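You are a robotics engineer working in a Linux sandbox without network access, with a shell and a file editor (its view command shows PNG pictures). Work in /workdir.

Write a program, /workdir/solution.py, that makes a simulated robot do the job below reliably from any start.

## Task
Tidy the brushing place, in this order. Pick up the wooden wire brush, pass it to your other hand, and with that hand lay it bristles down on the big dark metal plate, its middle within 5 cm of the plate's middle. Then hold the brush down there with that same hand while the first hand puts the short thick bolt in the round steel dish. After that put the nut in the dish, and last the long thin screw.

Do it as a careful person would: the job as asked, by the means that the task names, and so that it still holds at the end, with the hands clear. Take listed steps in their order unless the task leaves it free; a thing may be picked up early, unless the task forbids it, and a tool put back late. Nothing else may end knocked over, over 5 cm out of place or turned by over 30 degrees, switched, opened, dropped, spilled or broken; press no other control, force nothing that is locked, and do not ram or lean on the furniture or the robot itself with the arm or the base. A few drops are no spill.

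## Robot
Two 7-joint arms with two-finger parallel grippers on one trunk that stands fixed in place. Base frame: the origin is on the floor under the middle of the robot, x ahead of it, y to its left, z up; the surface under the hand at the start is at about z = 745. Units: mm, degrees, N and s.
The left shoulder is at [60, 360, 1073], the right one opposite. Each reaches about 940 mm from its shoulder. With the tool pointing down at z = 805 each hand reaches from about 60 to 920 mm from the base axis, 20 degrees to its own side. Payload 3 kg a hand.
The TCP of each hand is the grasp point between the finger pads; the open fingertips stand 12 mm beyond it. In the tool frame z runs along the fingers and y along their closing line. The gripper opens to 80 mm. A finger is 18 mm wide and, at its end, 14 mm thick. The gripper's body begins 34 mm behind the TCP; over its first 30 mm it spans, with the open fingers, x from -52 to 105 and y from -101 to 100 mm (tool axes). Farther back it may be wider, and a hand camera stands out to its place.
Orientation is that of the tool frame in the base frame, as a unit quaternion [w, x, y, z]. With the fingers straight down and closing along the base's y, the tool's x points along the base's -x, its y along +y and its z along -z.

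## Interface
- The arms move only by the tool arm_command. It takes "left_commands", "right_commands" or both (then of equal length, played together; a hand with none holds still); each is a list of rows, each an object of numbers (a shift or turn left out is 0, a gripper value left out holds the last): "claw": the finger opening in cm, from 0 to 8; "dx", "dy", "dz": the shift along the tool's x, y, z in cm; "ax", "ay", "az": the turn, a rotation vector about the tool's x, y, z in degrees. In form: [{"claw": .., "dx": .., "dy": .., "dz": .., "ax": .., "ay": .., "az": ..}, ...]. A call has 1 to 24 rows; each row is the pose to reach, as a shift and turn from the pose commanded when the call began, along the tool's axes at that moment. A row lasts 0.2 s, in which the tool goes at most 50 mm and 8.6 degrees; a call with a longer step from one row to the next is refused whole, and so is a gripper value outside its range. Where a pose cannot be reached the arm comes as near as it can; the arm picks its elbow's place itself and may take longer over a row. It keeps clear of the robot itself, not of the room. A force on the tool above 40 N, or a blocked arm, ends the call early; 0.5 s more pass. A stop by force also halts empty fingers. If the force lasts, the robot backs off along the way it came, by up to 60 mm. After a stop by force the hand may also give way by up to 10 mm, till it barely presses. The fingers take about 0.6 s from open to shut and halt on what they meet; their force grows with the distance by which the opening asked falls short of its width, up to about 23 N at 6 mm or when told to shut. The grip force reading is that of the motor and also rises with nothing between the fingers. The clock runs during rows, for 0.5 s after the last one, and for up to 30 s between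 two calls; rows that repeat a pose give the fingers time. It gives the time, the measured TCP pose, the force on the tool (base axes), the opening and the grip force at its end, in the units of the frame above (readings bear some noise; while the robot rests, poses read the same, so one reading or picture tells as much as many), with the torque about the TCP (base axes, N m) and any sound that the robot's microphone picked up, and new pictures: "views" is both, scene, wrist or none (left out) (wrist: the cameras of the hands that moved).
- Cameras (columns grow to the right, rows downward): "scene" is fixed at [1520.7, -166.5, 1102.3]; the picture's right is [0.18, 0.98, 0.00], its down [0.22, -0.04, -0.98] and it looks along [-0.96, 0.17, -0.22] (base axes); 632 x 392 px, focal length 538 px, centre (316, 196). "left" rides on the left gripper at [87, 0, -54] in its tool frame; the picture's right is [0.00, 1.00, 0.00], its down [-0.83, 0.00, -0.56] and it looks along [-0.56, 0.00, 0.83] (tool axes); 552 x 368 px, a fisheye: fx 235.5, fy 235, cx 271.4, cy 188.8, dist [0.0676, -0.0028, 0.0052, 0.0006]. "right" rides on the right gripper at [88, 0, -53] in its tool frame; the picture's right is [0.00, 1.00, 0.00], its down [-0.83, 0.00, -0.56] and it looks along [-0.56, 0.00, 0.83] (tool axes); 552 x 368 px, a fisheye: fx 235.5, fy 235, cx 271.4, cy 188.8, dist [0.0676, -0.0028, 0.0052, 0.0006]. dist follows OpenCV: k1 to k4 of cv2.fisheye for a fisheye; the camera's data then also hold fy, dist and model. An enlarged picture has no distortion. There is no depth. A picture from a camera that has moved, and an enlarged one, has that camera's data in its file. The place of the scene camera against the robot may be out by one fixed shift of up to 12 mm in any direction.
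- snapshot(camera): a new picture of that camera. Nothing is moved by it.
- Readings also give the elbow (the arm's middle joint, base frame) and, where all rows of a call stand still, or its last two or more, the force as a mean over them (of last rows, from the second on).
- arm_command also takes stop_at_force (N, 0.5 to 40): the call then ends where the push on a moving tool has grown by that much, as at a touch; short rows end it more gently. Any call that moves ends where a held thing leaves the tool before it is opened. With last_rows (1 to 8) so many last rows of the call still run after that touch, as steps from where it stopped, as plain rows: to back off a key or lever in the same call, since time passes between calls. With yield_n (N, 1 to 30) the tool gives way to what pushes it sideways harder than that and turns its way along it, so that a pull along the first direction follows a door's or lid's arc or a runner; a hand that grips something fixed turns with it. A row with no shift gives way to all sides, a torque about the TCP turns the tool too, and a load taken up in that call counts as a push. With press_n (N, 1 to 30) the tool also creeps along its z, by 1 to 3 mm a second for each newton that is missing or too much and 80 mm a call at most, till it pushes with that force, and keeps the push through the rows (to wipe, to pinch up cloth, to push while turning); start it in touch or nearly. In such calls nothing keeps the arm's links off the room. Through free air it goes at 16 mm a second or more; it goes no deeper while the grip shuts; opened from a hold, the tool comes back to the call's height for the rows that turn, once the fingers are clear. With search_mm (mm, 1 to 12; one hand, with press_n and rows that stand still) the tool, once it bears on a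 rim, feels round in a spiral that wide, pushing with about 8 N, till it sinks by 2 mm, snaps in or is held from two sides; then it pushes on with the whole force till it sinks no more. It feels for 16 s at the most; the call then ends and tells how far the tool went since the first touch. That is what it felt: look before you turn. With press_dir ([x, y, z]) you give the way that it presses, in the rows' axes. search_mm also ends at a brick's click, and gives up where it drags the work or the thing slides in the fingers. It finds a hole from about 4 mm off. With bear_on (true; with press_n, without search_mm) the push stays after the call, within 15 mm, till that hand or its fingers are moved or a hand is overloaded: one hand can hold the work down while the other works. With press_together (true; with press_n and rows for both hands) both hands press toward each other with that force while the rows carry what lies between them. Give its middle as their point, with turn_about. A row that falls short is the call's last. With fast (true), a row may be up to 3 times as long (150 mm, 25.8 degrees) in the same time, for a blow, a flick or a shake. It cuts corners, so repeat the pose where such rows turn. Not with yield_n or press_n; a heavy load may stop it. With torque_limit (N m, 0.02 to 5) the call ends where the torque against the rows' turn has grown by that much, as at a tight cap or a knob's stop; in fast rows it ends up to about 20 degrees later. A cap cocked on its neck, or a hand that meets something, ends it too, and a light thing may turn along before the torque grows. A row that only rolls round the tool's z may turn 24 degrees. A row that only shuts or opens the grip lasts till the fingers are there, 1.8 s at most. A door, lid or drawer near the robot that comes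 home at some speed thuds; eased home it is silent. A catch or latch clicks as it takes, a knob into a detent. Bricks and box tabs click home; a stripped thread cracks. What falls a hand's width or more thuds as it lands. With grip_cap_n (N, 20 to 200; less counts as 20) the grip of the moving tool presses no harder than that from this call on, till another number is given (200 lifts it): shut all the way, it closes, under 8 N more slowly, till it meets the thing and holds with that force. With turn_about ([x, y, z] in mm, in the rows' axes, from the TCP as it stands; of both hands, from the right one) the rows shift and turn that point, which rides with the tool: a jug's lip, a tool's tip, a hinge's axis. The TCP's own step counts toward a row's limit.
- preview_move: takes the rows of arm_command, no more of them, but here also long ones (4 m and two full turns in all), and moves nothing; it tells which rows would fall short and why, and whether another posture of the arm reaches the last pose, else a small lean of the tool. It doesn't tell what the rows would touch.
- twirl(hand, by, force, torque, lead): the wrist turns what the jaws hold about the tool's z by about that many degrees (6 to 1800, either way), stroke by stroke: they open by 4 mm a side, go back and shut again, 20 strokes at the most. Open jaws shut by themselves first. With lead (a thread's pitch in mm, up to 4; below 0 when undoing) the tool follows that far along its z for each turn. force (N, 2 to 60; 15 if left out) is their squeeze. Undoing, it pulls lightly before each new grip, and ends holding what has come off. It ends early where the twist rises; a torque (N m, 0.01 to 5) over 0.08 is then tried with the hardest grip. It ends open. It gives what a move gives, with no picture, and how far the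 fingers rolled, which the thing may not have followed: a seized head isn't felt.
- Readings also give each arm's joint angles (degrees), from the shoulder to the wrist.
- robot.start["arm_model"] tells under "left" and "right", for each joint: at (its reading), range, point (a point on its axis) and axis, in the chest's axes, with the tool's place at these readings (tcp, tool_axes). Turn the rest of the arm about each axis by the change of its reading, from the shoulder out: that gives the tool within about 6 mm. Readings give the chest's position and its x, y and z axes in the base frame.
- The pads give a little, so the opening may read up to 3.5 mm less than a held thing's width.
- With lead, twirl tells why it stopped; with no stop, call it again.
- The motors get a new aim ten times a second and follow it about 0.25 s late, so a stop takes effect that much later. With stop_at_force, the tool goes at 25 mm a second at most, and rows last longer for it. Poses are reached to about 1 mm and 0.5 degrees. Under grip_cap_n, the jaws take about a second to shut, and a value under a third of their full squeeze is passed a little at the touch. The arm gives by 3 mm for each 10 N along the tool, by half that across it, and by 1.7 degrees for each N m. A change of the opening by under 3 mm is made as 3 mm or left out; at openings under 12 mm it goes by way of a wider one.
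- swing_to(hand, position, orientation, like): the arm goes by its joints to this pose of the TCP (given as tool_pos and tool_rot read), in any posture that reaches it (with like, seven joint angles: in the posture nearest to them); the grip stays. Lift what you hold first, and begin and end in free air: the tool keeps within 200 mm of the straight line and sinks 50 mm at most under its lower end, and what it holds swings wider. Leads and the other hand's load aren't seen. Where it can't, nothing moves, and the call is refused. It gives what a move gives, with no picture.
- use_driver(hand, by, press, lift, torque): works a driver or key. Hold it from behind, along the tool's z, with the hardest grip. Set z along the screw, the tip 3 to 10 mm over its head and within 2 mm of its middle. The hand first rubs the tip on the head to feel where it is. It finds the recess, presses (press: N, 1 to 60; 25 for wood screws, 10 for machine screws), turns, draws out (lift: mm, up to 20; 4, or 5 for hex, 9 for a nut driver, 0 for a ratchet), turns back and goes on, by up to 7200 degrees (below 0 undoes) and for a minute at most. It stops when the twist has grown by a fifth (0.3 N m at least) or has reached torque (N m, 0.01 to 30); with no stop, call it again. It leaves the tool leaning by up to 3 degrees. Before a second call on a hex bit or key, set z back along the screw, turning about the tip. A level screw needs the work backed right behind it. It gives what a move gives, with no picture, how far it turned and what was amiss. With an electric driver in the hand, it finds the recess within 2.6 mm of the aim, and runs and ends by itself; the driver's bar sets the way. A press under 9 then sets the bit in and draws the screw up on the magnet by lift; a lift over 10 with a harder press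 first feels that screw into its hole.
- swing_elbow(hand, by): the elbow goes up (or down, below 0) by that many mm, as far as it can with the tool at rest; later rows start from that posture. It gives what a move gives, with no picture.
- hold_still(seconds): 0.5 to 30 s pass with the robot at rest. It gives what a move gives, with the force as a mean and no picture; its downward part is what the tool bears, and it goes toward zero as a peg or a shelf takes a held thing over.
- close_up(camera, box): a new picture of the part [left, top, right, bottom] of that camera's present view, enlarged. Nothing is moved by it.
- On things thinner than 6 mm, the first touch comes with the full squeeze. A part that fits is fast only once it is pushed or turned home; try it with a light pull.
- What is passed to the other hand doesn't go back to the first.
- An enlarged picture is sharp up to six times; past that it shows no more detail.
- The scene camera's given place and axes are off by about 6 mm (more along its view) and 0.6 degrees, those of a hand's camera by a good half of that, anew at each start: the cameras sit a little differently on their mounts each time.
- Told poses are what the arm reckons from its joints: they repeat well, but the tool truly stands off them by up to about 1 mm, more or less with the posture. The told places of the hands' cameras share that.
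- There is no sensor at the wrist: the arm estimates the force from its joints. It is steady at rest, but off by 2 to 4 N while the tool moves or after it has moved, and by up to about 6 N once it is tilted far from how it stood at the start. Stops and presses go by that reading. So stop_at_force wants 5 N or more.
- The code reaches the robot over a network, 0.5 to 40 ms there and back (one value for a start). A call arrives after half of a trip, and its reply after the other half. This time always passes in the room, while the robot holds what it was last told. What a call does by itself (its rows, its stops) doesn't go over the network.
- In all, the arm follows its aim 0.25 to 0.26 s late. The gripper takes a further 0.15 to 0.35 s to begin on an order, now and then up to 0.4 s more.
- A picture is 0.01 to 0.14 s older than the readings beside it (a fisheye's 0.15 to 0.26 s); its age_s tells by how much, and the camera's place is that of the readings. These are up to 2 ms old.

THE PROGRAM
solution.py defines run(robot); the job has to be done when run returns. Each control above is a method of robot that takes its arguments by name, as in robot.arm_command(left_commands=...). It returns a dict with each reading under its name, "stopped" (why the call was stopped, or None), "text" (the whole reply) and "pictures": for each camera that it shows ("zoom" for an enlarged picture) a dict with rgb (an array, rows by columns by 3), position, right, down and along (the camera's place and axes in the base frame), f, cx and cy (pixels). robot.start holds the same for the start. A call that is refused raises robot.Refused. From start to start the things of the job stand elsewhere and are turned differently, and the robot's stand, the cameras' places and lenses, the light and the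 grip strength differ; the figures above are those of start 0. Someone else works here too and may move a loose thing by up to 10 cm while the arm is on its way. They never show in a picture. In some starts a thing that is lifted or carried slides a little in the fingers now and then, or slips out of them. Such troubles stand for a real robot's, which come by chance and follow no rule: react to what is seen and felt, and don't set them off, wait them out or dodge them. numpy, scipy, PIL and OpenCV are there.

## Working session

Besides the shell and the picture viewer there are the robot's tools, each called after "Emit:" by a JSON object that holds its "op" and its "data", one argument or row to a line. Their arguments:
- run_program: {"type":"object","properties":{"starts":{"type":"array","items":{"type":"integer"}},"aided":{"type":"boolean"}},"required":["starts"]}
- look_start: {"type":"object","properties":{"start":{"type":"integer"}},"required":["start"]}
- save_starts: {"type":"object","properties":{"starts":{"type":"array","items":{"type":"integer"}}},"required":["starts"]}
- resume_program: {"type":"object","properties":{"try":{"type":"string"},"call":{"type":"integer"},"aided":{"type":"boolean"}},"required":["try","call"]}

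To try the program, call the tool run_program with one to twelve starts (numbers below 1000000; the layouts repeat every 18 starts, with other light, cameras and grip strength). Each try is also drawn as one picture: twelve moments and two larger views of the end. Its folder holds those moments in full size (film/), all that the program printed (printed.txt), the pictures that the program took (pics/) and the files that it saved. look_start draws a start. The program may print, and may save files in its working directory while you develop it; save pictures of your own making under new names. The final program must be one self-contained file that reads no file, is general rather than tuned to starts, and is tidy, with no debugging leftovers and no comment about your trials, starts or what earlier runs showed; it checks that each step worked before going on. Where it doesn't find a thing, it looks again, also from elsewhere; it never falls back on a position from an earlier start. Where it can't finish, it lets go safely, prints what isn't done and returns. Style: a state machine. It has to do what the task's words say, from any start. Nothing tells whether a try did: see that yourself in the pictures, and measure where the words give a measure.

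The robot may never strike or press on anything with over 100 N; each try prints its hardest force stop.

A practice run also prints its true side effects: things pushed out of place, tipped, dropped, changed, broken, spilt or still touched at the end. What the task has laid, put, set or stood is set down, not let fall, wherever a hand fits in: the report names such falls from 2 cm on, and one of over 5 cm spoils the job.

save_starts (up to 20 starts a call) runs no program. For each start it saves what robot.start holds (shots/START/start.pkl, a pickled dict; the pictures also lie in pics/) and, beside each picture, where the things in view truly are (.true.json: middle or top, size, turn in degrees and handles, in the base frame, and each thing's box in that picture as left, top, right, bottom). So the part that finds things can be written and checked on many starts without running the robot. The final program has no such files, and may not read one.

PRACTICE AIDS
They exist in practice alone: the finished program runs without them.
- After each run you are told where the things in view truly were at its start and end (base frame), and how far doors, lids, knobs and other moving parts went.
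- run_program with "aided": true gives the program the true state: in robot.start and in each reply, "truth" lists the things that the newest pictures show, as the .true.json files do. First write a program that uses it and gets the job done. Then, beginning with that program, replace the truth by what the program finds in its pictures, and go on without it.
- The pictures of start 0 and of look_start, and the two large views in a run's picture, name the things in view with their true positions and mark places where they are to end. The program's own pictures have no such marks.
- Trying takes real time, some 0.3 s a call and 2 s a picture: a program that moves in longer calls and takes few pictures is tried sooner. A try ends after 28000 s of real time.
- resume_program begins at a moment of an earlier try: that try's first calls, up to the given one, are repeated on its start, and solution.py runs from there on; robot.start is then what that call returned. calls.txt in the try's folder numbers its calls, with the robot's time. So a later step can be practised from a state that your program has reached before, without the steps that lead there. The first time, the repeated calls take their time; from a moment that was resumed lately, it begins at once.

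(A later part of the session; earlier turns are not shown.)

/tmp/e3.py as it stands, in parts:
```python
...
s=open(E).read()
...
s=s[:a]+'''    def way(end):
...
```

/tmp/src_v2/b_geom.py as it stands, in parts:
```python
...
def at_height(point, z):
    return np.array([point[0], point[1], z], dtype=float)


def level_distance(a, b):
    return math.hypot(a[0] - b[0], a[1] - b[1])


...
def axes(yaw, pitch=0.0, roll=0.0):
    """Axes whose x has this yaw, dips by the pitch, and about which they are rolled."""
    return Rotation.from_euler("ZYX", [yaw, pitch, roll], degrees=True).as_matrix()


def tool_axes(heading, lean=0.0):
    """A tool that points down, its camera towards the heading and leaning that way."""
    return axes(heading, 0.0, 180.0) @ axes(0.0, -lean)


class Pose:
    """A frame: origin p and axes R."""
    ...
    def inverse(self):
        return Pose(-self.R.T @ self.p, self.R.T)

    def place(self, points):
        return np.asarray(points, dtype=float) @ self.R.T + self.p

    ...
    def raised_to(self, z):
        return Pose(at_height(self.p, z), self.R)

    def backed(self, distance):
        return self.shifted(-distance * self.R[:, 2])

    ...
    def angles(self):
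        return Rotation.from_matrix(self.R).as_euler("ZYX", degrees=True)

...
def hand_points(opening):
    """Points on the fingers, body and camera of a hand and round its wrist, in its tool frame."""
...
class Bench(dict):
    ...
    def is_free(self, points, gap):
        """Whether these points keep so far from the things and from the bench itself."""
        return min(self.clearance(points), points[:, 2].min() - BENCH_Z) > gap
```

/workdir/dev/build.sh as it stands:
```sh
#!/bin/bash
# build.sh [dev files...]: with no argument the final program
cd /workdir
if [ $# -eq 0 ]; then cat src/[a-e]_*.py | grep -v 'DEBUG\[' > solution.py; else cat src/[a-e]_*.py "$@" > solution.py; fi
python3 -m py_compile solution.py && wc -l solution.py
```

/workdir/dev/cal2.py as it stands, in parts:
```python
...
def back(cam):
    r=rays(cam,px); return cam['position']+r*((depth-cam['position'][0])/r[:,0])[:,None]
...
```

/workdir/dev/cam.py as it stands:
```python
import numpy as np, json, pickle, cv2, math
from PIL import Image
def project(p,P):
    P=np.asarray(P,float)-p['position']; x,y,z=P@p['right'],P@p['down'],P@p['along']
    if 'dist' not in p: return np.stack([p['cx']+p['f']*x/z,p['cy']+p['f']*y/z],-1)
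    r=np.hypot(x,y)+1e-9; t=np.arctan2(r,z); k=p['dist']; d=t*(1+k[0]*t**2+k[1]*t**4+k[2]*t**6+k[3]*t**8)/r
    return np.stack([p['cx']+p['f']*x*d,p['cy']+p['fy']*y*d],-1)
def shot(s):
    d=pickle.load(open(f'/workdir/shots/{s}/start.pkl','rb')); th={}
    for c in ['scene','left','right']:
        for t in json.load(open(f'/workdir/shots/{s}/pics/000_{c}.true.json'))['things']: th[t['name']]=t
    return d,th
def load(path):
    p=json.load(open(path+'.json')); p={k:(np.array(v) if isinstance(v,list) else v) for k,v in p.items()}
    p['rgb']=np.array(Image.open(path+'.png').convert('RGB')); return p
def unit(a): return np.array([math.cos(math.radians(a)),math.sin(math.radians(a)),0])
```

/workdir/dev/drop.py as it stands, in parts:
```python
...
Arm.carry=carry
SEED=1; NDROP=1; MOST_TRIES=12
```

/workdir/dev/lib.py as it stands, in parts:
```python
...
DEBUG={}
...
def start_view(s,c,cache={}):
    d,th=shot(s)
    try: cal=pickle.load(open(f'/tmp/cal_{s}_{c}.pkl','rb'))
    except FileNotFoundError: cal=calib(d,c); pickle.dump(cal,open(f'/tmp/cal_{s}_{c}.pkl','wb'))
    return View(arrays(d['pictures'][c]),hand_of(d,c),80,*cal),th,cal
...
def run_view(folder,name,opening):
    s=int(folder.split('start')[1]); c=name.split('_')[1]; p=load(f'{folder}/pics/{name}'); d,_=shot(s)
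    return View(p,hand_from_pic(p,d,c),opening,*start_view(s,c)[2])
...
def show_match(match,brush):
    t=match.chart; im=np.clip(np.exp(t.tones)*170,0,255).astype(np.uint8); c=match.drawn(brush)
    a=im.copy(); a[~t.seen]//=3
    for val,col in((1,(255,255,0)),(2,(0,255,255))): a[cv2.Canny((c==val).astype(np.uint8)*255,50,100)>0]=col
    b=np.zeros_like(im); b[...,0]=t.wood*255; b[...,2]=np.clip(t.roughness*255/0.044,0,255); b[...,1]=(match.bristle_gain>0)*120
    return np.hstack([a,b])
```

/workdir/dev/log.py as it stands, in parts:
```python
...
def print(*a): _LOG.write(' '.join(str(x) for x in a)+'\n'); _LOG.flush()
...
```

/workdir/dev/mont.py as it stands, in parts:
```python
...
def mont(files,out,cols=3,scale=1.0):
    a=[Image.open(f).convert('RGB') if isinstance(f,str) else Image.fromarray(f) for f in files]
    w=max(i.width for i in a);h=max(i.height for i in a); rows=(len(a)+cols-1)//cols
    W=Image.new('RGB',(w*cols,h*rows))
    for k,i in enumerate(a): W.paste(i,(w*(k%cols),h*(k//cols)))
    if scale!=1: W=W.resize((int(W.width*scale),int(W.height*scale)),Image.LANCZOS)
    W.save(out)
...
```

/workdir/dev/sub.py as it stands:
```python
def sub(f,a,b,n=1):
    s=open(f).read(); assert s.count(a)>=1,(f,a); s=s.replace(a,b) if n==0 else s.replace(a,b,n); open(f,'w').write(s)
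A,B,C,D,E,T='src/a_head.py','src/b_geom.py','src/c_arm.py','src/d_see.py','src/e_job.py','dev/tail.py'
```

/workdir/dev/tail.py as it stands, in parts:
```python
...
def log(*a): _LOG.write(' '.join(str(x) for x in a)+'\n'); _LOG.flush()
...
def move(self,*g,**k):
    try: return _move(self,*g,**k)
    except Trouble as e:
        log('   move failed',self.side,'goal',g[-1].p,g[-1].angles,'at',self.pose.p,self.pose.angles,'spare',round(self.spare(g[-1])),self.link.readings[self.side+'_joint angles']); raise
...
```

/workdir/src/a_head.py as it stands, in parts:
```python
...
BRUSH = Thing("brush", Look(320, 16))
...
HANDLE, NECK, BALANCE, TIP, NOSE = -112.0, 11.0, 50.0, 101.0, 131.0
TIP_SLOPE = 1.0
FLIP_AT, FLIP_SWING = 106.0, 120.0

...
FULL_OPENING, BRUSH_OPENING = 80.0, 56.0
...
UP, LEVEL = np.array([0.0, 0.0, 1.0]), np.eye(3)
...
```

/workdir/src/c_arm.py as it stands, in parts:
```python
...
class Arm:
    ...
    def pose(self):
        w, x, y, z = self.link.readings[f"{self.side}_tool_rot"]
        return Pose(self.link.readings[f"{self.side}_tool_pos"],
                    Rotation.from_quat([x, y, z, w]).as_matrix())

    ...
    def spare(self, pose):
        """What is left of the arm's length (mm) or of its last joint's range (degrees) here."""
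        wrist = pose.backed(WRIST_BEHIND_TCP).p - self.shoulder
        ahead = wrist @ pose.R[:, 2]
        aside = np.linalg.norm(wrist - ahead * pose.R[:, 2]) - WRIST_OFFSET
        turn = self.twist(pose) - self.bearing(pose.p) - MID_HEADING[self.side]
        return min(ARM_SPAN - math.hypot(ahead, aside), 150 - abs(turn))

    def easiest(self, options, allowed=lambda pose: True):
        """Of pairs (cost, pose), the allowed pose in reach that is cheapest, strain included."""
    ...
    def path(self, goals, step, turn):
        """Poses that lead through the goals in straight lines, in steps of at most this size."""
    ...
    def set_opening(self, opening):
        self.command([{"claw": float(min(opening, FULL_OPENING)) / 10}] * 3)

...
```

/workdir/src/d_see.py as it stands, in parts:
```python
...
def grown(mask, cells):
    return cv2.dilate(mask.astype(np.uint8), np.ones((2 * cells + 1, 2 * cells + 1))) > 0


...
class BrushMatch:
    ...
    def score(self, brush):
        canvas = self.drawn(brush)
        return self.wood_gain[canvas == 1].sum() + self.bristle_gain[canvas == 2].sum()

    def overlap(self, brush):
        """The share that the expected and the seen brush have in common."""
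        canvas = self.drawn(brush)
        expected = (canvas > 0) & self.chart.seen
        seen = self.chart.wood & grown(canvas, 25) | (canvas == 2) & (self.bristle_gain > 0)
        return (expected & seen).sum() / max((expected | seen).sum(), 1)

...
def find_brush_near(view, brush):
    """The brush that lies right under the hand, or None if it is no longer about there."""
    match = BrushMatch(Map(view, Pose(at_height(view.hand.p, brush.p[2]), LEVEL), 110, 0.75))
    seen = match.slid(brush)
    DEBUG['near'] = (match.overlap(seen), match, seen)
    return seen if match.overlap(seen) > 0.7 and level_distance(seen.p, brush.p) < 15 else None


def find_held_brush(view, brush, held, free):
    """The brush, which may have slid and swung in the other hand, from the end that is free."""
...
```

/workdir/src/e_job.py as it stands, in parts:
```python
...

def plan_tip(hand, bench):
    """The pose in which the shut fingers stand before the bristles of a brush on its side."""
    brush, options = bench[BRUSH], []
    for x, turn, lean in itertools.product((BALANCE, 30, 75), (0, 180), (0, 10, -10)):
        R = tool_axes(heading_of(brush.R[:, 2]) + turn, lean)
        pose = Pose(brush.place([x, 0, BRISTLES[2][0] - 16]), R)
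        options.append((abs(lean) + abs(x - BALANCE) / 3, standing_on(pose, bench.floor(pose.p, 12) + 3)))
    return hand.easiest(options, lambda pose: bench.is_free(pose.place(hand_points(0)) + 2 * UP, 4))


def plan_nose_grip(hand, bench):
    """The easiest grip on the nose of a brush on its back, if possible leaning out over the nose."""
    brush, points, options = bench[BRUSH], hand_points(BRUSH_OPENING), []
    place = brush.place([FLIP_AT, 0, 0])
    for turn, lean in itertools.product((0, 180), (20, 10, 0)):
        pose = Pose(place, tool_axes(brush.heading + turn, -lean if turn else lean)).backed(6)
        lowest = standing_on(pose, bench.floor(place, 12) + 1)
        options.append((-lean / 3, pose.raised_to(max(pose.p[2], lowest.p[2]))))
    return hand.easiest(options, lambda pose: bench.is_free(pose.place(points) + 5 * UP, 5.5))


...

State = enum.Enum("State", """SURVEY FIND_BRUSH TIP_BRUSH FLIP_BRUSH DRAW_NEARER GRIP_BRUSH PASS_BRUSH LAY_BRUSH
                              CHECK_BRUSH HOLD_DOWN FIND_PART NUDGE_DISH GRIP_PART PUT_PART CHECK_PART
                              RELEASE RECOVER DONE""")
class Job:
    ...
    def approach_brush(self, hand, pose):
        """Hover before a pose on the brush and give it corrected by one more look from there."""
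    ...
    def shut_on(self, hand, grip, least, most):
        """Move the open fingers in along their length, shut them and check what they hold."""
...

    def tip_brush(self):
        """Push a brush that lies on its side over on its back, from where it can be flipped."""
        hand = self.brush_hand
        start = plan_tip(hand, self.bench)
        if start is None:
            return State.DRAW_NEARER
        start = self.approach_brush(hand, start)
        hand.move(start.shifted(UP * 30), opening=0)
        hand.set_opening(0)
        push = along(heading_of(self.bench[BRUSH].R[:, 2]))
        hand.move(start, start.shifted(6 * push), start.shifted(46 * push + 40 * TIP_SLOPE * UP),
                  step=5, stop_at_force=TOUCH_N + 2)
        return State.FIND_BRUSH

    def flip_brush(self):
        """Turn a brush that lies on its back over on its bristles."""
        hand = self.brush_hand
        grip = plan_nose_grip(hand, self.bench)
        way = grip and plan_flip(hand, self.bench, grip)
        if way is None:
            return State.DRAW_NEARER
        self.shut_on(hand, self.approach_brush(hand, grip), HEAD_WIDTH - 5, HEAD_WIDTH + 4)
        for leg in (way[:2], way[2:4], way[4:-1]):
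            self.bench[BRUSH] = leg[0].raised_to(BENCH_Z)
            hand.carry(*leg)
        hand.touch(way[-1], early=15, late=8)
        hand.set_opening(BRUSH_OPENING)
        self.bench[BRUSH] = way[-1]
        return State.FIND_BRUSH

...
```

```bash
cd /workdir && for s in 0 2 3 5 7 8; do echo == $s; grep -E "RESULT|flipped|DROP|move failed|touch|near NONE|!!" runs/020_start$s/log.txt | grep -v "longer where" | cut -c1-200 | uniq | head -16; done; grep -A3 "GRIP_BRUSH" runs/020_start0/log.txt | sed -n 1,22p | cut -c1-200;  grep -B1 -A3 "GRIP_BRUSH" runs/020_start7/log.txt | sed -n 1,12p | cut -c1-200
```

```text
== 0
   move failed right goal [685.8  41.5 829.7] [-157.7   14.1  180. ] at [685.9  42.  830. ] [-157.7   14.1  180. ] spare 95 [13.1, 49.6, 23.4, 88.6, -34.6, 34.4, 31.4]
  !! Trouble stopped in row 3 (right hand): the held thing left the tool
RESULT flip_brush DRAW_NEARER
RESULT draw_nearer FIND_BRUSH 178 [615.0, 27.0, 763.0] 24.0
   touch right -4.6 [700.8  28.6 776.4] w 29.9
RESULT flip_brush FIND_BRUSH 0 [643.0, 123.0, 765.0] -59.0
   find_brush_near NONE 0.43
   find_brush_near NONE 0.44
   find_brush_near NONE 0.45
   find_brush_near NONE 0.46
   find_brush_near NONE 0.48
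   find_brush_near NONE 0.44
   find_brush_near NONE 0.41
   find_brush_near NONE 0.45
   find_brush_near NONE 0.44
== 2
  DROP right [599.4 -47.3 829.2] [ -77.7   16.1 -142.4]
  !! Trouble dropped on purpose
   flipped [ 793.8 -259.1 1023.6] [114.5 -80.    0.6] [ 24.6  48.1  -0.1  81.4 -98.1  95.8 -50.9] (62, [816.0, -303.0, 930.0], 117.0)
   touch right None [699.1 -57.3 772.6] w 29.8
RESULT flip_brush FIND_BRUSH 0 [749.0, -164.0, 765.0] 115.0
  DROP left [554.4 200.4 829.9] [ 102.1   16.8 -141.8]
  !! Trouble dropped on purpose
   touch left 0.0 [521.5 317.8 790.4] w 30.1
== 3
  DROP right [ 682.3 -100.6  829.5] [-153.1   16.  -142. ]
  !! Trouble dropped on purpose
RESULT tip_brush FIND_BRUSH 83 [744.0, -21.0, 759.0] -140.0
RESULT tip_brush FIND_BRUSH 83 [741.0, -19.0, 759.0] -143.0
RESULT tip_brush FIND_BRUSH 176 [714.0, 20.0, 764.0] -143.0
RESULT flip_brush DRAW_NEARER
RESULT draw_nearer FIND_BRUSH 178 [676.0, -49.0, 763.0] -142.0
   flipped [ 707.  -288.4 1024.7] [115.1 -79.9   1. ] [   1.    36.9   29.   106.7 -109.1  109.6  -43.6] (61, [731.0, -335.0, 930.0], 117.0)
   touch right None [609.1 -87.5 773.4] w 29.6
RESULT flip_brush FIND_BRUSH 0 [663.0, -197.0, 765.0] 116.0
  DROP left [536.2 298.6 830.3] [ 102.    15.6 -142.6]
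  !! Trouble dropped on purpose
   flipped [ 492.3  518.4 1023.6] [-98.3 -79.9  -0.5] [-95.7 -32.6 102.3 147.  -80.5  70.5 -26.9] (61, [500.0, 569.0, 930.0], -98.0)
   touch left None [458.9 296.9 789.7] w 29.6
RESULT flip_brush FIND_BRUSH 0 [476.0, 414.0, 781.0] -98.0
   touch left 0.0 [531.5 211.  791. ] w 29.6
== 5
  DROP right [599.2 -46.  829.5] [-98.5  11.5 143.7]
  !! Trouble dropped on purpose
RESULT tip_brush FIND_BRUSH 83 [551.0, -83.0, 759.0] 104.0
RESULT tip_brush FIND_BRUSH 83 [538.0, -86.0, 759.0] 108.0
RESULT tip_brush FIND_BRUSH 83 [527.0, -91.0, 759.0] 112.0
RESULT tip_brush FIND_BRUSH 83 [515.0, -95.0, 759.0] 115.0
RESULT tip_brush FIND_BRUSH 83 [505.0, -99.0, 759.0] 120.0
RESULT tip_brush FIND_BRUSH 83 [499.0, -102.0, 759.0] 125.0
RESULT tip_brush FIND_BRUSH 83 [489.0, -109.0, 759.0] 129.0
RESULT tip_brush FIND_BRUSH 83 [485.0, -113.0, 759.0] 134.0
RESULT tip_brush FIND_BRUSH 83 [481.0, -117.0, 759.0] 139.0
RESULT tip_brush FIND_BRUSH 83 [476.0, -124.0, 759.0] 143.0
RESULT tip_brush FIND_BRUSH 83 [468.0, -131.0, 759.0] 149.0
== 7
  !! Trouble the right hand missed the brush
  DROP right [608.7 -66.1 828.9] [ -99.2   11.4 -143.4]
  !! Trouble dropped on purpose
  DROP left [566.2 151.1 830.3] [ 78.1  16.3 142.4]
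  !! Trouble dropped on purpose
   flipped [ 656.1  456.9 1022.4] [-102.1  -80.1   -0.1] [  9.5  26.8   2.4 117.  -97.   98.5 -36.7] (61, [666.0, 506.0, 928.0], -101.0)
   touch left None [609.7 236.5 789.7] w 29.6
RESULT flip_brush FIND_BRUSH 0 [634.0, 352.0, 781.0] -102.0
   touch left -0.1 [517.1 196.4 790.4] w 29.6
== 8
   find_brush_near NONE 0.65
  DROP right [640.  -36.7 828.9] [-127.4   11.3 -143. ]
  !! Trouble dropped on purpose
RESULT tip_brush FIND_BRUSH 131 [684.0, -135.0, 765.0] 45.0
RESULT tip_brush FIND_BRUSH 168 [662.0, -112.0, 772.0] 49.0
   find_brush_near NONE 0.81
   find_brush_near NONE 0.8
   find_brush_near NONE 0.81
   find_brush_near NONE 0.8
   find_brush_near NONE 0.83
   find_brush_near NONE 0.79
   find_brush_near NONE 0.8
   find_brush_near NONE 0.83
30s GRIP_BRUSH wR 79.9 wL 79.9 FL [0.0, 0.6, 0.3] brush [671.0, 36.0, 765.0] 22.0 0
   find_brush_near [675.3  37.9 774.5] [22.2  0.   0. ] ERR [4.7 0.1 0. ] [0.2 0.  0. ] tilt 0 0.98
39s PASS_BRUSH wR 29.9 wL 79.9 FL [-1.3, -0.4, 1.2] brush [671.0, 35.0, 765.0] 23.0 0
     stop: stopped in row 3 (right hand): the held thing left the tool; the commanded pose is now the F [-1.4, -1.1, 1.3] [0.7, 0.3, -1.5]
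--
129s GRIP_BRUSH wR 79.9 wL 79.9 FL [2.6, -0.8, 1.2] brush [643.0, 123.0, 765.0] -59.0 0
   find_brush_near NONE 0.43
  !! Trouble the brush is no longer where it was seen
134s RECOVER wR 55.8 wL 79.9 FL [1.1, -0.1, -0.5] brush [643.0, 123.0, 765.0] -59.0 0
--
148s GRIP_BRUSH wR 79.9 wL 79.9 FL [1.1, 0.3, 1.8] brush [643.0, 123.0, 765.0] -59.0 0
   find_brush_near NONE 0.44
  !! Trouble the brush is no longer where it was seen
154s RECOVER wR 55.8 wL 79.9 FL [0.8, -1.0, -1.3] brush [643.0, 123.0, 765.0] -59.0 0
--
168s GRIP_BRUSH wR 79.9 wL 79.9 FL [0.0, -2.1, -1.5] brush [643.0, 123.0, 765.0] -59.0 0
   find_brush_near NONE 0.45
  !! Trouble the brush is no longer where it was seen
173s RECOVER wR 55.8 wL 79.9 FL [0.0, -0.6, -1.3] brush [643.0, 123.0, 765.0] -59.0 0
--
188s GRIP_BRUSH wR 79.9 wL 79.9 FL [0.4, -1.4, -1.1] brush [643.0, 123.0, 765.0] -59.0 0
   find_brush_near NONE 0.46
   spot r brush [ 569.8 -154.9  774.5] [-10.4   0.    0. ] ERR [ 1.  -0.7  0. ] [-0.4  0.   0. ] tilt 0 0.97 [6311, 4721]
26s GRIP_BRUSH wR 80.0 wL 80.0 FL [-0.3, -1.3, -0.2] brush [569.0, -154.0, 765.0] -10.0 0
   find_brush_near [ 574.6 -152.   774.5] [-10.4   0.    0. ] ERR [-65.3  -0.4   0. ] [-0.4  0.   0. ] tilt 0 0.74
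  !! Trouble the right hand missed the brush
36s RECOVER wR 55.7 wL 80.0 FL [0.2, -1.1, -0.2] brush [639.0, -163.0, 765.0] -10.0 0
--
   spot r brush [ 639.9 -163.6  774.5] [-10.   0.   0.] ERR [ 0.9 -0.4  0. ] [-0.  0.  0.] tilt 0 0.97 [6271, 4686]
49s GRIP_BRUSH wR 79.6 wL 80.0 FL [-0.7, -1.7, -1.1] brush [639.0, -163.0, 765.0] -10.0 0
   find_brush_near [ 640.9 -164.3  774.5] [-10.1   0.    0. ] ERR [ 2.1 -0.9  0. ] [-0.1  0.   0. ] tilt 0 0.97
57s PASS_BRUSH wR 29.6 wL 80.0 FL [-0.6, -1.2, -0.9] brush [639.0, -163.0, 765.0] -10.0 0
  DROP right [608.7 -66.1 828.9] [ -99.2   11.4 -143.4]
--
```

```bash
cd /workdir && grep -n "spot r brush" runs/020_start0/log.txt | tail -3 | cut -c1-200; ls runs/020_start0/pics | grep png | tail -4; ls runs/020_start8/pics | grep png | tail -4; cat dev/mont.py | head -20
```

```text
103:   spot r brush [643.5 122.  774.5] [-58.5   0.    0. ] ERR [ 1.1 -0.1  0. ] [0.5 0.  0. ] tilt 0 0.95 [6949, 5044]
112:   spot r brush [643.4 121.9 774.5] [-58.5   0.    0. ] ERR [ 1.1 -0.2  0. ] [0.5 0.  0. ] tilt 0 0.95 [7028, 5142]
121:   spot r brush [643.3 122.4 774.5] [-58.5   0.    0. ] ERR [ 0.7 -0.   0. ] [0.5 0.  0. ] tilt 0 0.95 [6911, 5002]
206_right.png
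209_right.png
220_right.png
223_right.png
193_scene.png
202_right.png
206_right.png
207_scene.png
import sys
from PIL import Image
def mont(files,out,cols=3,scale=1.0):
    a=[Image.open(f).convert('RGB') if isinstance(f,str) else Image.fromarray(f) for f in files]
    w=max(i.width for i in a);h=max(i.height for i in a); rows=(len(a)+cols-1)//cols
    W=Image.new('RGB',(w*cols,h*rows))
    for k,i in enumerate(a): W.paste(i,(w*(k%cols),h*(k//cols)))
    if scale!=1: W=W.resize((int(W.width*scale),int(W.height*scale)),Image.LANCZOS)
    W.save(out)
if __name__=='__main__':
    d=sys.argv[1]; mont([f'{d}/pics/{n}.png' for n in sys.argv[2:]],'/tmp/v.png')
```

```bash
cd /workdir && python3 - <<'EOF'
import sys; sys.path.insert(0,'dev')
from mont import mont
mont(['runs/020_start0/pics/220_right.png','runs/020_start0/pics/223_right.png','runs/020_start8/pics/202_right.png','runs/020_start8/pics/206_right.png'],'/tmp/v.png',cols=2)
EOF
```

```text
(no output)
```

View /tmp/v.png

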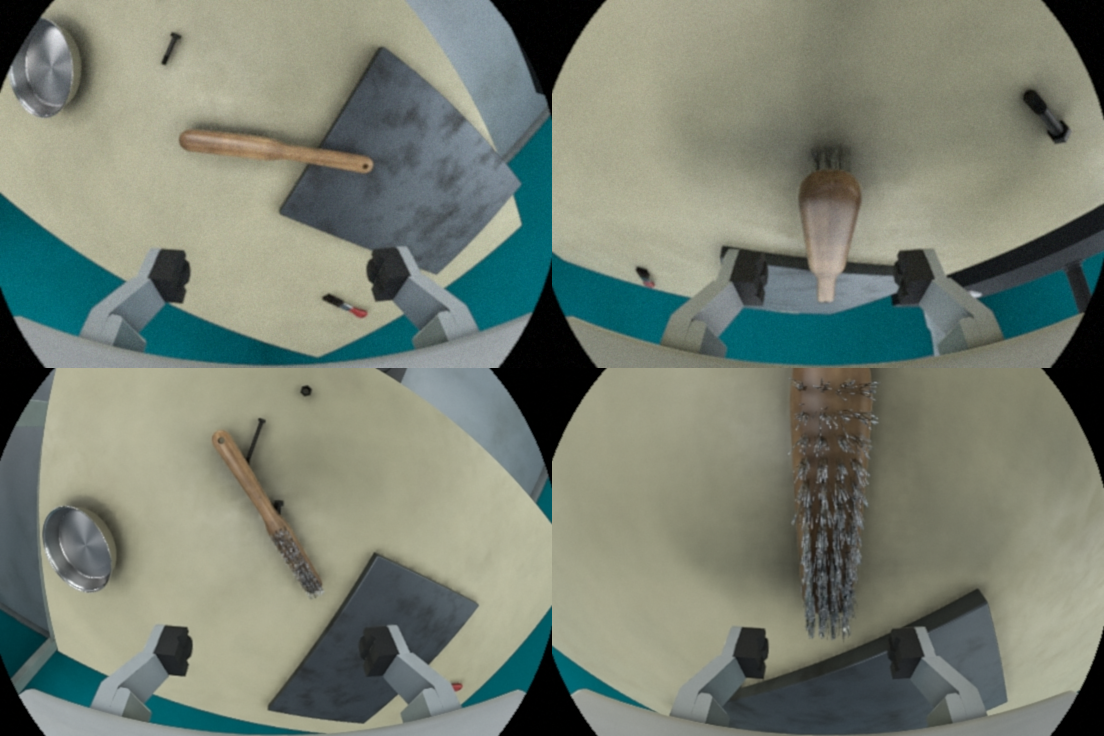

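```bash
cd /workdir && cat > /tmp/sh2.py <<'EOF'
import sys
sys.path.insert(0,'/workdir/dev')
from lib import *
v=run_view('runs/020_start0','223_right',56); b=Pose([643.3,122.4,774.5],axes(-58.5))
r=find_brush_near(v,b); ov,m,s=DEBUG['near']; print(ov,s.p,s.angles,m.overlap(b),m.score(b),m.score(s))
c=m.chart
g=lambda a,k: np.dstack([np.clip(a*k+128,0,255).astype(np.uint8)]*3)
cv2.imwrite('/tmp/v.png',cv2.resize(np.vstack([np.hstack([show_match(m,s),g(m.wood_gain,127)]),np.hstack([show_match(m,b)[:,:c.seen.shape[1]],g(c.redness,600),g(c.warmth,300)])]),None,fx=1.5,fy=1.5)[...,::-1])
EOF
python3 /tmp/sh2.py
```

```text
0.4415647921760391 [643.7 125.2 774.5] [-58.3   0.    0. ] 0.37674956622325045 5309.2686 6071.391
```

View /tmp/v.png

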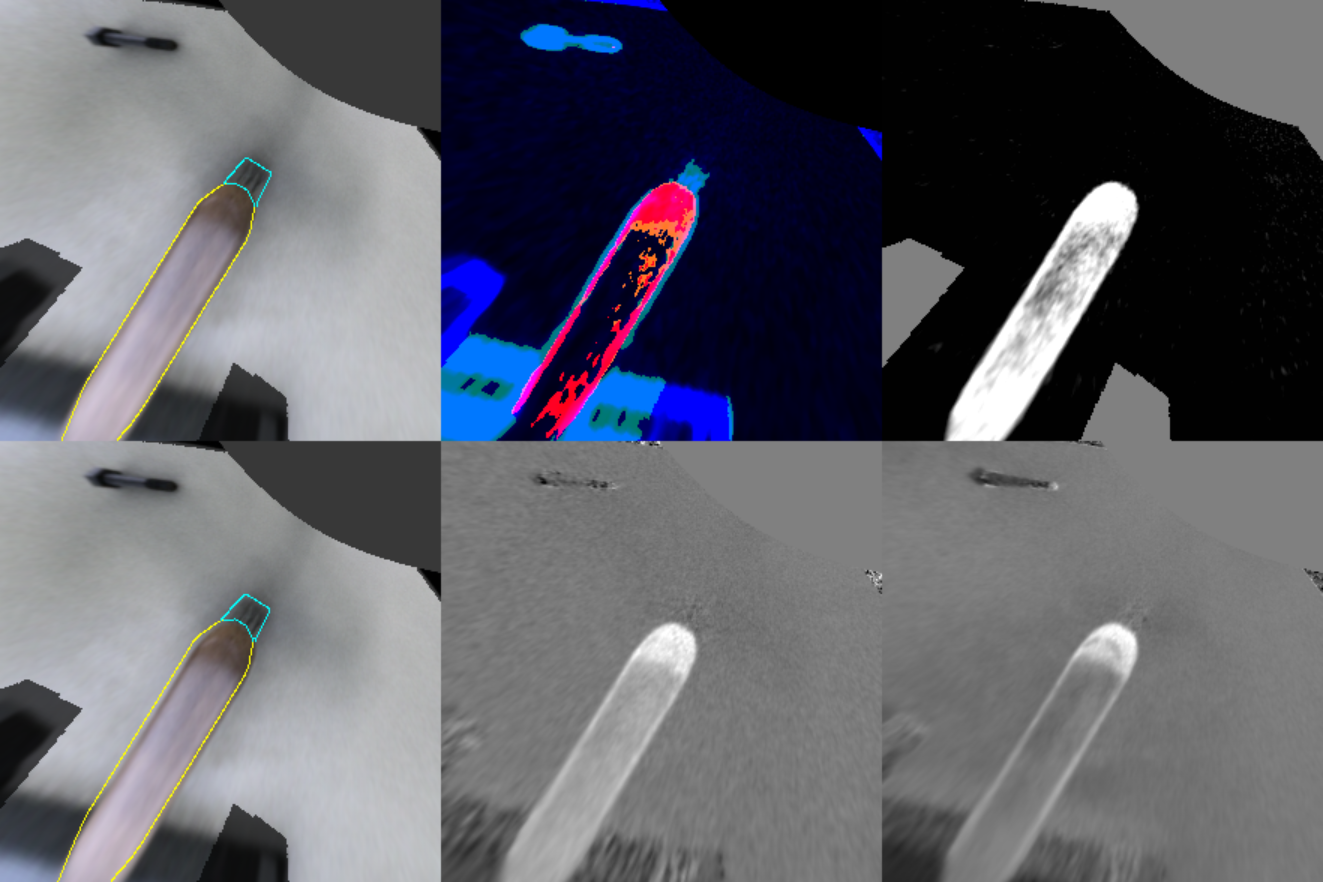

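```bash
cd /workdir && cat > /tmp/e6.py <<'EOF'
exec(open('/workdir/dev/sub.py').read())
sub(D,'''        seen = self.chart.wood & grown(canvas, 25) | (canvas == 2) & (self.bristle_gain > 0)
''','''        seen = (self.wood_gain > 0) & grown(canvas, 25) | (self.bristle_gain > 0) & (canvas == 2)
''')
EOF
python3 /tmp/e6.py; cat > /tmp/nr.py <<'EOF'
import sys,re,os
sys.path.insert(0,'/workdir/dev')
from lib import *
from multiprocessing import Pool
def vec(l): return [np.array(x.split(),float) for x in re.findall(r'\[([-\d. e+]+)\]',l)]
def collect(pats):
  out=[]
  for d in sorted(sum((glob.glob('runs/'+p) for p in pats),[])):
    if not os.path.exists(d+'/log.txt'): continue
    A=open(d+'/log.txt').readlines()
    I=[i for i,l in enumerate(A) if re.match(r'\s+(spot|find_brush_near|find_held_brush|find_dish)',l)][6:]
    pics=sorted(os.path.basename(p)[:-4] for p in glob.glob(d+'/pics/*.png') if '000_' not in p and 'scene' not in p)
    if len(I)!=len(pics): continue
    prior=None; keys=set()
    for i,p in zip(I,pics):
        l=A[i]; v=vec(l)
        if re.match(r'\s+spot . brush',l) and len(v)>=2: prior=Pose(v[0],axes(*v[1])); pt=prior@Pose(v[2],axes(*v[3])).inverse() if len(v)>3 else None
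        t=Pose(v[0],axes(*v[1]))@Pose(v[2],axes(*v[3])).inverse() if len(v)>3 else None
        if 'near' in l and prior is not None:
            if t is None:
                nxt=next((x for x in A[i:] if re.match(r'\d+s ',x)),None); w=vec(nxt) if nxt else []
                moved=len(w)<2 or pt is None or level_distance(w[1],pt.place([0,0,-9.5]))>15
                t=None if moved else pt
            elif level_distance(t.p,prior.p)>25: t=None
            k=(tuple(np.round(prior.p/10)),t is None)
            if k not in keys: keys.add(k); out.append(('near',d,p,(prior.p,prior.R),t and (t.p,t.R)))
        if 'held' in l and t is not None: out.append(('held',d,p,(v[0],axes(v[1][0])),(t.p,t.R)))
  return out
def f(o):
    kind,d,p,prior,t=o; prior=Pose(*prior); t=t and Pose(*t)
    if kind=='near':
        find_brush_near(run_view(d,p,56),prior); ov,m,s=DEBUG['near']
    else:
        v=run_view(d,p,80); held,free=(NECK,TIP) if prior.R[1,0]>0 else (TIP,NECK)
        find_held_brush(v,prior,held,free); ov,m,s=DEBUG['held']
    e=t and t.inverse()@s
    return kind+('_moved' if t is None else str(round(abs(t.angles[2])/90))),d[5:],p,round(float(ov),2),level_distance(s.p,prior.p),e and np.r_[e.p,e.angles]
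if __name__=='__main__':
    S=collect(sys.argv[1:])
    for o in S: start_view(int(o[1].split('start')[1]),o[2].split('_')[1])
    with Pool(2) as P: R=P.map(f,S)
    for k in sorted({r[0] for r in R}):
        r=sorted([x for x in R if x[0]==k],key=lambda x:x[3])
        if 'moved' in k: print(k,len(r),[(x[1],x[2],x[3],round(x[4])) for x in r[-8:]])
        else:
            E=np.abs([x[5] for x in r]); print(k,len(r),[(x[1],x[2],x[3]) for x in r[:6]],'\n    err mean',E.mean(0),'p95',np.percentile(E,95,axis=0),'max',E.max(0))
EOF
time python3 /tmp/nr.py '01[0-9]_*' '02*'
```

```text
held0 44 [('016_start7', '088_left', 0.91), ('014_start7', '028_left', 0.92), ('014_start16', '028_left', 0.93), ('013_start7', '028_left', 0.94), ('020_start7', '082_left', 0.94), ('014_start21', '028_left', 0.97)] 
    err mean [1.2 0.6 1.7 0.3 1.  0. ] p95 [3.  1.6 4.2 1.1 2.5 0. ] max [3.6 2.  5.4 1.3 3.4 0.1]
near0 134 [('014_start22', '019_right', 0.94), ('019_start7', '050_right', 0.94), ('012_start1', '094_left', 0.95), ('012_start2', '054_left', 0.95), ('012_start2', '099_left', 0.95), ('012_start3', '094_left', 0.95)] 
    err mean [2.3 0.6 0.  0.3 0.  0. ] p95 [5.4 1.7 0.  0.6 0.  0. ] max [9.2 3.5 2.5 1.1 4.2 0.1]
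near1 51 [('020_start8', '088_right', 0.79), ('017_start2', '126_right', 0.8), ('017_start1', '061_right', 0.84), ('017_start2', '096_right', 0.84), ('019_start3', '116_right', 0.85), ('020_start5', '149_right', 0.86)] 
    err mean [2.  0.6 1.6 0.4 0.6 1.8] p95 [4.5 4.  3.  3.  1.6 1. ] max [16.5  6.6 10.1  4.9  2.3 48. ]
near2 41 [('019_start3', '132_right', 0.84), ('019_start0', '220_right', 0.9), ('019_start0', '108_right', 0.91), ('019_start7', '164_right', 0.92), ('017_start6', '205_left', 0.93), ('017_start6', '220_left', 0.93)] 
    err mean [2.3 0.8 0.5 0.5 1.1 3.4] p95 [5.3 2.2 1.2 0.8 1.  3. ] max [ 5.9  3.   5.7  3.6  3.2 56.1]
near_moved 42 [('019_start0', '303_right', 0.93, 6), ('019_start5', '050_right', 0.93, 4), ('020_start0', '105_right', 0.94, 4), ('016_start0', '167_right', 0.95, 95), ('020_start7', '024_right', 0.95, 71), ('016_start9', '104_left', 0.96, 75), ('017_start8', '021_right', 0.96, 67), ('013_start5', '054_left', 0.97, 79)]
real	0m23.158s
user	0m29.981s
sys	0m1.728s
```

```bash
cd /workdir && cat > /tmp/e7.py <<'EOF'
exec(open('/workdir/dev/sub.py').read())
sub(A,'''TIP_SLOPE = 1.0
''','')
sub(D,"level_distance(seen.p, brush.p) < 15","level_distance(seen.p, brush.p) < 20")
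s=open(E).read()
a=s.index('def plan_tip('); b=s.index('def plan_nose_grip(')
s=s[:a]+'''def rolled(bench, grip):
    """The lowest pose, if any is low enough, in which a grip has rolled the brush towards its back."""
    turn = Rotation.from_rotvec(np.cross(UP, bench[BRUSH].R[:, 2]) * 32, degrees=True)
    poses = (Pose(grip.p + UP * lift, turn.as_matrix() @ grip.R) for lift in range(8, 30, 2))
    return next((pose for pose in poses if bench.is_free(pose.place(hand_points(48)), 3)), None)


def plan_side_grip(hand, bench):
    """The easiest grip across the back and the bristles of a brush on its side that can roll it."""
    brush, options = bench[BRUSH], []
    for x, turn, lean in itertools.product((BALANCE, 30, 75), (0, 180), (0, 10, -10, 20, -20)):
        place = at_height(brush.place([x, 0, -11.5]), brush.place([x, 0, 0])[2] + 7)
        options.append((abs(lean) + abs(x - BALANCE) / 3, Pose(place, tool_axes(brush.heading + turn, lean))))
    points = hand_points(BRUSH_OPENING)
    return hand.easiest(options, lambda grip: bench.is_free(grip.place(points), 3)
                        and rolled(bench, grip) and hand.spare(rolled(bench, grip)) > 0)


'''+s[b:]
a=s.index('    def tip_brush('); b=s.index('    def flip_brush(')
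s=s[:a]+'''    def roll_brush(self):
        """Roll a brush that lies on its side over on its back, from where it can be flipped."""
        hand = self.brush_hand
        grip = plan_side_grip(hand, self.bench)
        if grip is None:
            return State.DRAW_NEARER
        end = rolled(self.bench, grip)
        self.shut_on(hand, self.approach_brush(hand, grip), 30, 42)
        hand.move(grip.raised_to(end.p[2]), end, turn=4, slack=16)
        hand.set_opening(48)
        hand.move(hand.pose.backed(40), step=8, slack=16)
        return State.FIND_BRUSH

'''+s[b:]
s=s.replace('TIP_BRUSH','ROLL_BRUSH')
open(E,'w').write(s)
sub('dev/drop.py','tip_brush','roll_brush')
EOF
python3 /tmp/e7.py; sed -i 's/SEED=1; NDROP=1/SEED=1; NDROP=1/' dev/drop.py; dev/build.sh dev/tail.py dev/drop.py
```

```text
1386 solution.py
```

Emit:
{"op": "run_program", "data": {
  "starts": [0,1,3,4,5,6,8,9,10,11],
  "aided": true
}}

```text
start 0: the program ran to its end; ended at 338 s after 233 calls; force stops 0; side effects: none; picture: runs/021_start0/film.png
truly, at the start (base frame, mm): wire brush middle [671.0, 36.0, 765.0], turned 22.0 degrees; cast plate middle [539.0, 383.0, 753.0], turned 103.0 degrees; short bolt middle [622.0, -70.0, 750.0], turned -90.0 degrees; steel parts dish middle [748.0, -241.0, 766.0], turned 138.0 degrees; steel nut middle [408.0, -300.0, 748.0], turned 65.0 degrees; 75 mm screw middle [538.0, -130.0, 749.0], turned -90.0 degrees
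truly, at the end (base frame, mm): wire brush middle [491.0, -132.0, 761.0], turned 164.0 degrees; cast plate middle [539.0, 383.0, 753.0], turned 103.0 degrees; short bolt middle [622.0, -70.0, 750.0], turned -90.0 degrees; steel parts dish middle [748.0, -241.0, 766.0], turned 138.0 degrees; steel nut middle [408.0, -300.0, 748.0], turned 65.0 degrees; 75 mm screw middle [538.0, -127.0, 749.0], turned -74.0 degrees
PASS_BRUSH: dropped on purpose
ROLL_BRUSH: the brush is no longer where it was seen
Stopped because FIND_BRUSH was tried 12 times. Not done: passing the brush, laying the brush on the plate, putting the bolt in the dish, putting the nut in the dish, putting the screw in the dish.

start 1: the program ran to its end; ended at 167 s after 122 calls; force stops 0; side effects: none; picture: runs/021_start1/film.png
truly, at the start (base frame, mm): wire brush middle [851.0, -149.0, 765.0], turned -124.0 degrees; cast plate middle [545.0, 257.0, 753.0], turned 73.0 degrees; short bolt middle [622.0, -220.0, 750.0], turned -90.0 degrees; steel parts dish middle [761.0, -492.0, 766.0], turned 24.0 degrees; 75 mm screw middle [538.0, -280.0, 749.0], turned -90.0 degrees
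truly, at the end (base frame, mm): wire brush middle [543.0, 259.0, 781.0], turned -90.0 degrees; cast plate middle [545.0, 257.0, 753.0], turned 73.0 degrees; short bolt middle [622.0, -220.0, 750.0], turned -90.0 degrees; steel parts dish middle [761.0, -492.0, 766.0], turned 24.0 degrees; steel nut middle [730.0, -333.0, 748.0], turned 145.0 degrees; 75 mm screw middle [538.0, -280.0, 749.0], turned -90.0 degrees
PASS_BRUSH: stopped in row 7 (right hand): the held thing left the tool
GRIP_BRUSH: the brush is no longer where it was seen
PASS_BRUSH: stopped in row 4 (right hand): the held thing left the tool
LAY_BRUSH: dropped on purpose
The brush stands on the plate; the bolt, the nut and the screw lie in the dish.

start 3: the program ran to its end; ended at 413 s after 278 calls; force stops 0; side effects: none; picture: runs/021_start3/film.png
truly, at the start (base frame, mm): wire brush middle [789.0, -88.0, 765.0], turned -171.0 degrees; cast plate middle [534.0, 224.0, 753.0], turned -101.0 degrees; short bolt middle [572.0, -170.0, 750.0], turned -90.0 degrees; steel parts dish middle [592.0, -410.0, 766.0], turned -15.0 degrees; steel nut middle [392.0, -86.0, 748.0], turned 83.0 degrees; 75 mm screw middle [488.0, -230.0, 749.0], turned -90.0 degrees
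truly, at the end (base frame, mm): wire brush middle [339.0, 167.0, 759.0], turned -101.0 degrees; cast plate middle [534.0, 224.0, 753.0], turned -101.0 degrees; short bolt middle [572.0, -170.0, 750.0], turned -90.0 degrees; steel parts dish middle [592.0, -410.0, 766.0], turned -15.0 degrees; steel nut middle [392.0, -86.0, 748.0], turned 83.0 degrees; 75 mm screw middle [488.0, -230.0, 749.0], turned -90.0 degrees; grease brush middle [800.0, 430.0, 753.0], turned -90.0 degrees
GRIP_BRUSH: the brush is no longer where it was seen
PASS_BRUSH: dropped on purpose
LAY_BRUSH: dropped on purpose
Stopped because the brush is out of reach. Not done: laying the brush on the plate, putting the bolt in the dish, putting the nut in the dish, putting the screw in the dish.

start 4: the program ran to its end; ended at 150 s after 100 calls; force stops 0; side effects: none; picture: runs/021_start4/film.png
truly, at the start (base frame, mm): wire brush middle [845.0, -71.0, 765.0], turned 4.0 degrees; cast plate middle [557.0, 252.0, 753.0], turned 21.0 degrees; short bolt middle [622.0, -220.0, 750.0], turned -90.0 degrees; steel parts dish middle [839.0, -267.0, 766.0], turned -68.0 degrees; steel nut middle [480.0, -144.0, 748.0], turned -157.0 degrees; 75 mm screw middle [538.0, -280.0, 749.0], turned -90.0 degrees; grease brush middle [850.0, 380.0, 753.0], turned -90.0 degrees
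truly, at the end (base frame, mm): wire brush middle [558.0, 249.0, 781.0], turned 90.0 degrees; cast plate middle [557.0, 252.0, 753.0], turned 21.0 degrees; short bolt middle [622.0, -220.0, 750.0], turned -90.0 degrees; steel parts dish middle [839.0, -267.0, 766.0], turned -68.0 degrees; steel nut middle [480.0, -144.0, 748.0], turned -157.0 degrees; 75 mm screw middle [538.0, -280.0, 749.0], turned -90.0 degrees
PASS_BRUSH: dropped on purpose
LAY_BRUSH: dropped on purpose
The brush stands on the plate; the bolt, the nut and the screw lie in the dish.

start 5: the program ran to its end; ended at 322 s after 225 calls; force stops 0; side effects: none; picture: runs/021_start5/film.png
truly, at the start (base frame, mm): wire brush middle [737.0, 35.0, 765.0], turned 5.0 degrees; cast plate middle [566.0, 348.0, 753.0], turned 98.0 degrees; short bolt middle [622.0, -120.0, 750.0], turned -90.0 degrees; steel parts dish middle [809.0, -319.0, 766.0], turned 45.0 degrees; steel nut middle [570.0, -130.0, 748.0], turned -179.0 degrees; 75 mm screw middle [538.0, -180.0, 749.0], turned -90.0 degrees
truly, at the end (base frame, mm): wire brush middle [452.0, -225.0, 759.0], turned -155.0 degrees; cast plate middle [566.0, 348.0, 753.0], turned 98.0 degrees; short bolt middle [622.0, -120.0, 750.0], turned -90.0 degrees; steel parts dish middle [809.0, -319.0, 766.0], turned 45.0 degrees; steel nut middle [570.0, -130.0, 748.0], turned -179.0 degrees; 75 mm screw middle [490.0, -214.0, 749.0], turned -60.0 degrees
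PASS_BRUSH: dropped on purpose
Stopped because FIND_BRUSH was tried 12 times. Not done: passing the brush, laying the brush on the plate, putting the bolt in the dish, putting the nut in the dish, putting the screw in the dish.

start 6: the program ran to its end; ended at 319 s after 239 calls; force stops 0; side effects: none; picture: runs/021_start6/film.png
truly, at the start (base frame, mm): wire brush middle [884.0, -202.0, 765.0], turned -165.0 degrees; cast plate middle [634.0, 298.0, 753.0], turned -91.0 degrees; short bolt middle [622.0, -220.0, 750.0], turned -90.0 degrees; steel parts dish middle [766.0, -480.0, 766.0], turned 48.0 degrees; steel nut middle [493.0, -153.0, 748.0], turned 119.0 degrees; 75 mm screw middle [538.0, -280.0, 749.0], turned -90.0 degrees
truly, at the end (base frame, mm): wire brush middle [478.0, 275.0, 768.0], turned -94.0 degrees; cast plate middle [634.0, 298.0, 753.0], turned -91.0 degrees; short bolt middle [622.0, -220.0, 750.0], turned -90.0 degrees; steel parts dish middle [766.0, -480.0, 766.0], turned 48.0 degrees; steel nut middle [493.0, -153.0, 748.0], turned 119.0 degrees; 75 mm screw middle [538.0, -280.0, 749.0], turned -90.0 degrees
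PASS_BRUSH: dropped on purpose
LAY_BRUSH: dropped on purpose
ROLL_BRUSH: the brush is no longer where it was seen
ROLL_BRUSH: the brush is no longer where it was seen
ROLL_BRUSH: the brush is no longer where it was seen
ROLL_BRUSH: the brush is no longer where it was seen
ROLL_BRUSH: the brush is no longer where it was seen
ROLL_BRUSH: the brush is no longer where it was seen
ROLL_BRUSH: the brush is no longer where it was seen
ROLL_BRUSH: the brush is no longer where it was seen
Stopped because FIND_BRUSH was tried 12 times. Not done: laying the brush on the plate, putting the bolt in the dish, putting the nut in the dish, putting the screw in the dish.

start 8: the program ran to its end; ended at 547 s after 359 calls; force stops 0; side effects: wire brush on the floor; picture: runs/021_start8/film.png
truly, at the start (base frame, mm): wire brush middle [583.0, -40.0, 765.0], turned -11.0 degrees; cast plate middle [875.0, 187.0, 753.0], turned 180.0 degrees; short bolt middle [672.0, -120.0, 750.0], turned -90.0 degrees; steel parts dish middle [814.0, -398.0, 766.0], turned -60.0 degrees; steel nut middle [494.0, -144.0, 748.0], turned 67.0 degrees; 75 mm screw middle [588.0, -180.0, 749.0], turned -90.0 degrees
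truly, at the end (base frame, mm): wire brush middle [387.0, 249.0, 18.0], turned -43.0 degrees; cast plate middle [875.0, 187.0, 753.0], turned 180.0 degrees; short bolt middle [706.0, -140.0, 750.0], turned -71.0 degrees; steel parts dish middle [814.0, -398.0, 766.0], turned -60.0 degrees; steel nut middle [494.0, -144.0, 748.0], turned 67.0 degrees; 75 mm screw middle [622.0, -205.0, 749.0], turned -34.0 degrees
PASS_BRUSH: dropped on purpose
LAY_BRUSH: dropped on purpose
Stopped because the brush was not found. Not done: laying the brush on the plate, putting the bolt in the dish, putting the nut in the dish, putting the screw in the dish.

start 9: the program ran to its end; ended at 232 s after 180 calls; force stops 3, the hardest at 40 N; side effects: none; picture: runs/021_start9/film.png
truly, at the start (base frame, mm): wire brush middle [650.0, -70.0, 765.0], turned 0.0 degrees; cast plate middle [556.0, 297.0, 753.0], turned 55.0 degrees; short bolt middle [622.0, -170.0, 750.0], turned -90.0 degrees; steel parts dish middle [705.0, -378.0, 766.0], turned -109.0 degrees; steel nut middle [446.0, -162.0, 748.0], turned -61.0 degrees; 75 mm screw middle [538.0, -230.0, 749.0], turned -90.0 degrees
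truly, at the end (base frame, mm): wire brush middle [562.0, -1.0, 759.0], turned 46.0 degrees; cast plate middle [556.0, 297.0, 753.0], turned 55.0 degrees; short bolt middle [622.0, -170.0, 750.0], turned -90.0 degrees; steel parts dish middle [705.0, -378.0, 766.0], turned -109.0 degrees; steel nut middle [446.0, -162.0, 748.0], turned -61.0 degrees; 75 mm screw middle [538.0, -230.0, 749.0], turned -90.0 degrees
PASS_BRUSH: dropped on purpose
ROLL_BRUSH: stopped in row 1 (right hand): the force on the tool changed by as much as was asked
ROLL_BRUSH: stopped in row 1 (right hand): the force on the tool changed by as much as was asked
ROLL_BRUSH: stopped in row 1 (right hand): the force on the tool passed its limit at 40 N (the readings are from after the stop)
ROLL_BRUSH: stopped in row 1 (right hand): the force on the tool changed by as much as was asked
ROLL_BRUSH: stopped in row 1 (right hand): the force on the tool changed by as much as was asked
ROLL_BRUSH: stopped in row 1 (right hand): the force on the tool changed by as much as was asked
ROLL_BRUSH: stopped in row 1 (right hand): the force on the tool passed its limit at 40 N (the readings are from after the stop)
ROLL_BRUSH: stopped in row 1 (right hand): the force on the tool passed its limit at 40 N (the readings are from after the stop)
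ROLL_BRUSH: stopped in row 1 (right hand): the force on the tool changed by as much as was asked
ROLL_BRUSH: stopped in row 1 (right hand): the force on the tool changed by as much as was asked
ROLL_BRUSH: stopped in row 1 (right hand): the force on the tool changed by as much as was asked
Stopped because FIND_BRUSH was tried 12 times. Not done: passing the brush, laying the brush on the plate, putting the bolt in the dish, putting the nut in the dish, putting the screw in the dish.

start 10: the program ran to its end; ended at 393 s after 249 calls; force stops 0; side effects: none; picture: runs/021_start10/film.png
truly, at the start (base frame, mm): wire brush middle [838.0, -39.0, 765.0], turned -14.0 degrees; cast plate middle [620.0, 314.0, 753.0], turned -59.0 degrees; short bolt middle [672.0, -170.0, 750.0], turned -90.0 degrees; steel parts dish middle [790.0, -379.0, 766.0], turned -30.0 degrees; steel nut middle [442.0, -377.0, 748.0], turned 84.0 degrees; 75 mm screw middle [588.0, -230.0, 749.0], turned -90.0 degrees
truly, at the end (base frame, mm): wire brush middle [617.0, 319.0, 781.0], turned 90.0 degrees; cast plate middle [620.0, 314.0, 753.0], turned -59.0 degrees; short bolt middle [672.0, -170.0, 750.0], turned -90.0 degrees; steel parts dish middle [790.0, -379.0, 766.0], turned -30.0 degrees; steel nut middle [442.0, -377.0, 748.0], turned 84.0 degrees; 75 mm screw middle [588.0, -230.0, 749.0], turned -90.0 degrees; grease brush middle [900.0, 430.0, 753.0], turned -90.0 degrees
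PASS_BRUSH: stopped in row 3 (right hand): the held thing left the tool
LAY_BRUSH: dropped on purpose
The brush stands on the plate; the bolt, the nut and the screw lie in the dish.

start 11: the program ran to its end; ended at 191 s after 127 calls; force stops 0; side effects: none; picture: runs/021_start11/film.png
truly, at the start (base frame, mm): wire brush middle [413.0, -135.0, 765.0], turned -141.0 degrees; cast plate middle [492.0, 292.0, 753.0], turned 90.0 degrees; short bolt middle [572.0, -220.0, 750.0], turned -90.0 degrees; steel parts dish middle [821.0, -500.0, 766.0], turned 20.0 degrees; steel nut middle [373.0, -269.0, 748.0], turned 63.0 degrees; 75 mm screw middle [488.0, -280.0, 749.0], turned -90.0 degrees
truly, at the end (base frame, mm): wire brush middle [778.0, 33.0, 759.0], turned -80.0 degrees; cast plate middle [492.0, 292.0, 753.0], turned 90.0 degrees; short bolt middle [572.0, -220.0, 750.0], turned -90.0 degrees; steel parts dish middle [821.0, -500.0, 766.0], turned 20.0 degrees; steel nut middle [373.0, -269.0, 748.0], turned 63.0 degrees; 75 mm screw middle [488.0, -280.0, 749.0], turned -90.0 degrees; grease brush middle [800.0, 380.0, 753.0], turned -90.0 degrees
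PASS_BRUSH: dropped on purpose
Stopped because the brush is out of reach. Not done: passing the brush, laying the brush on the plate, putting the bolt in the dish, putting the nut in the dish, putting the screw in the dish.
```

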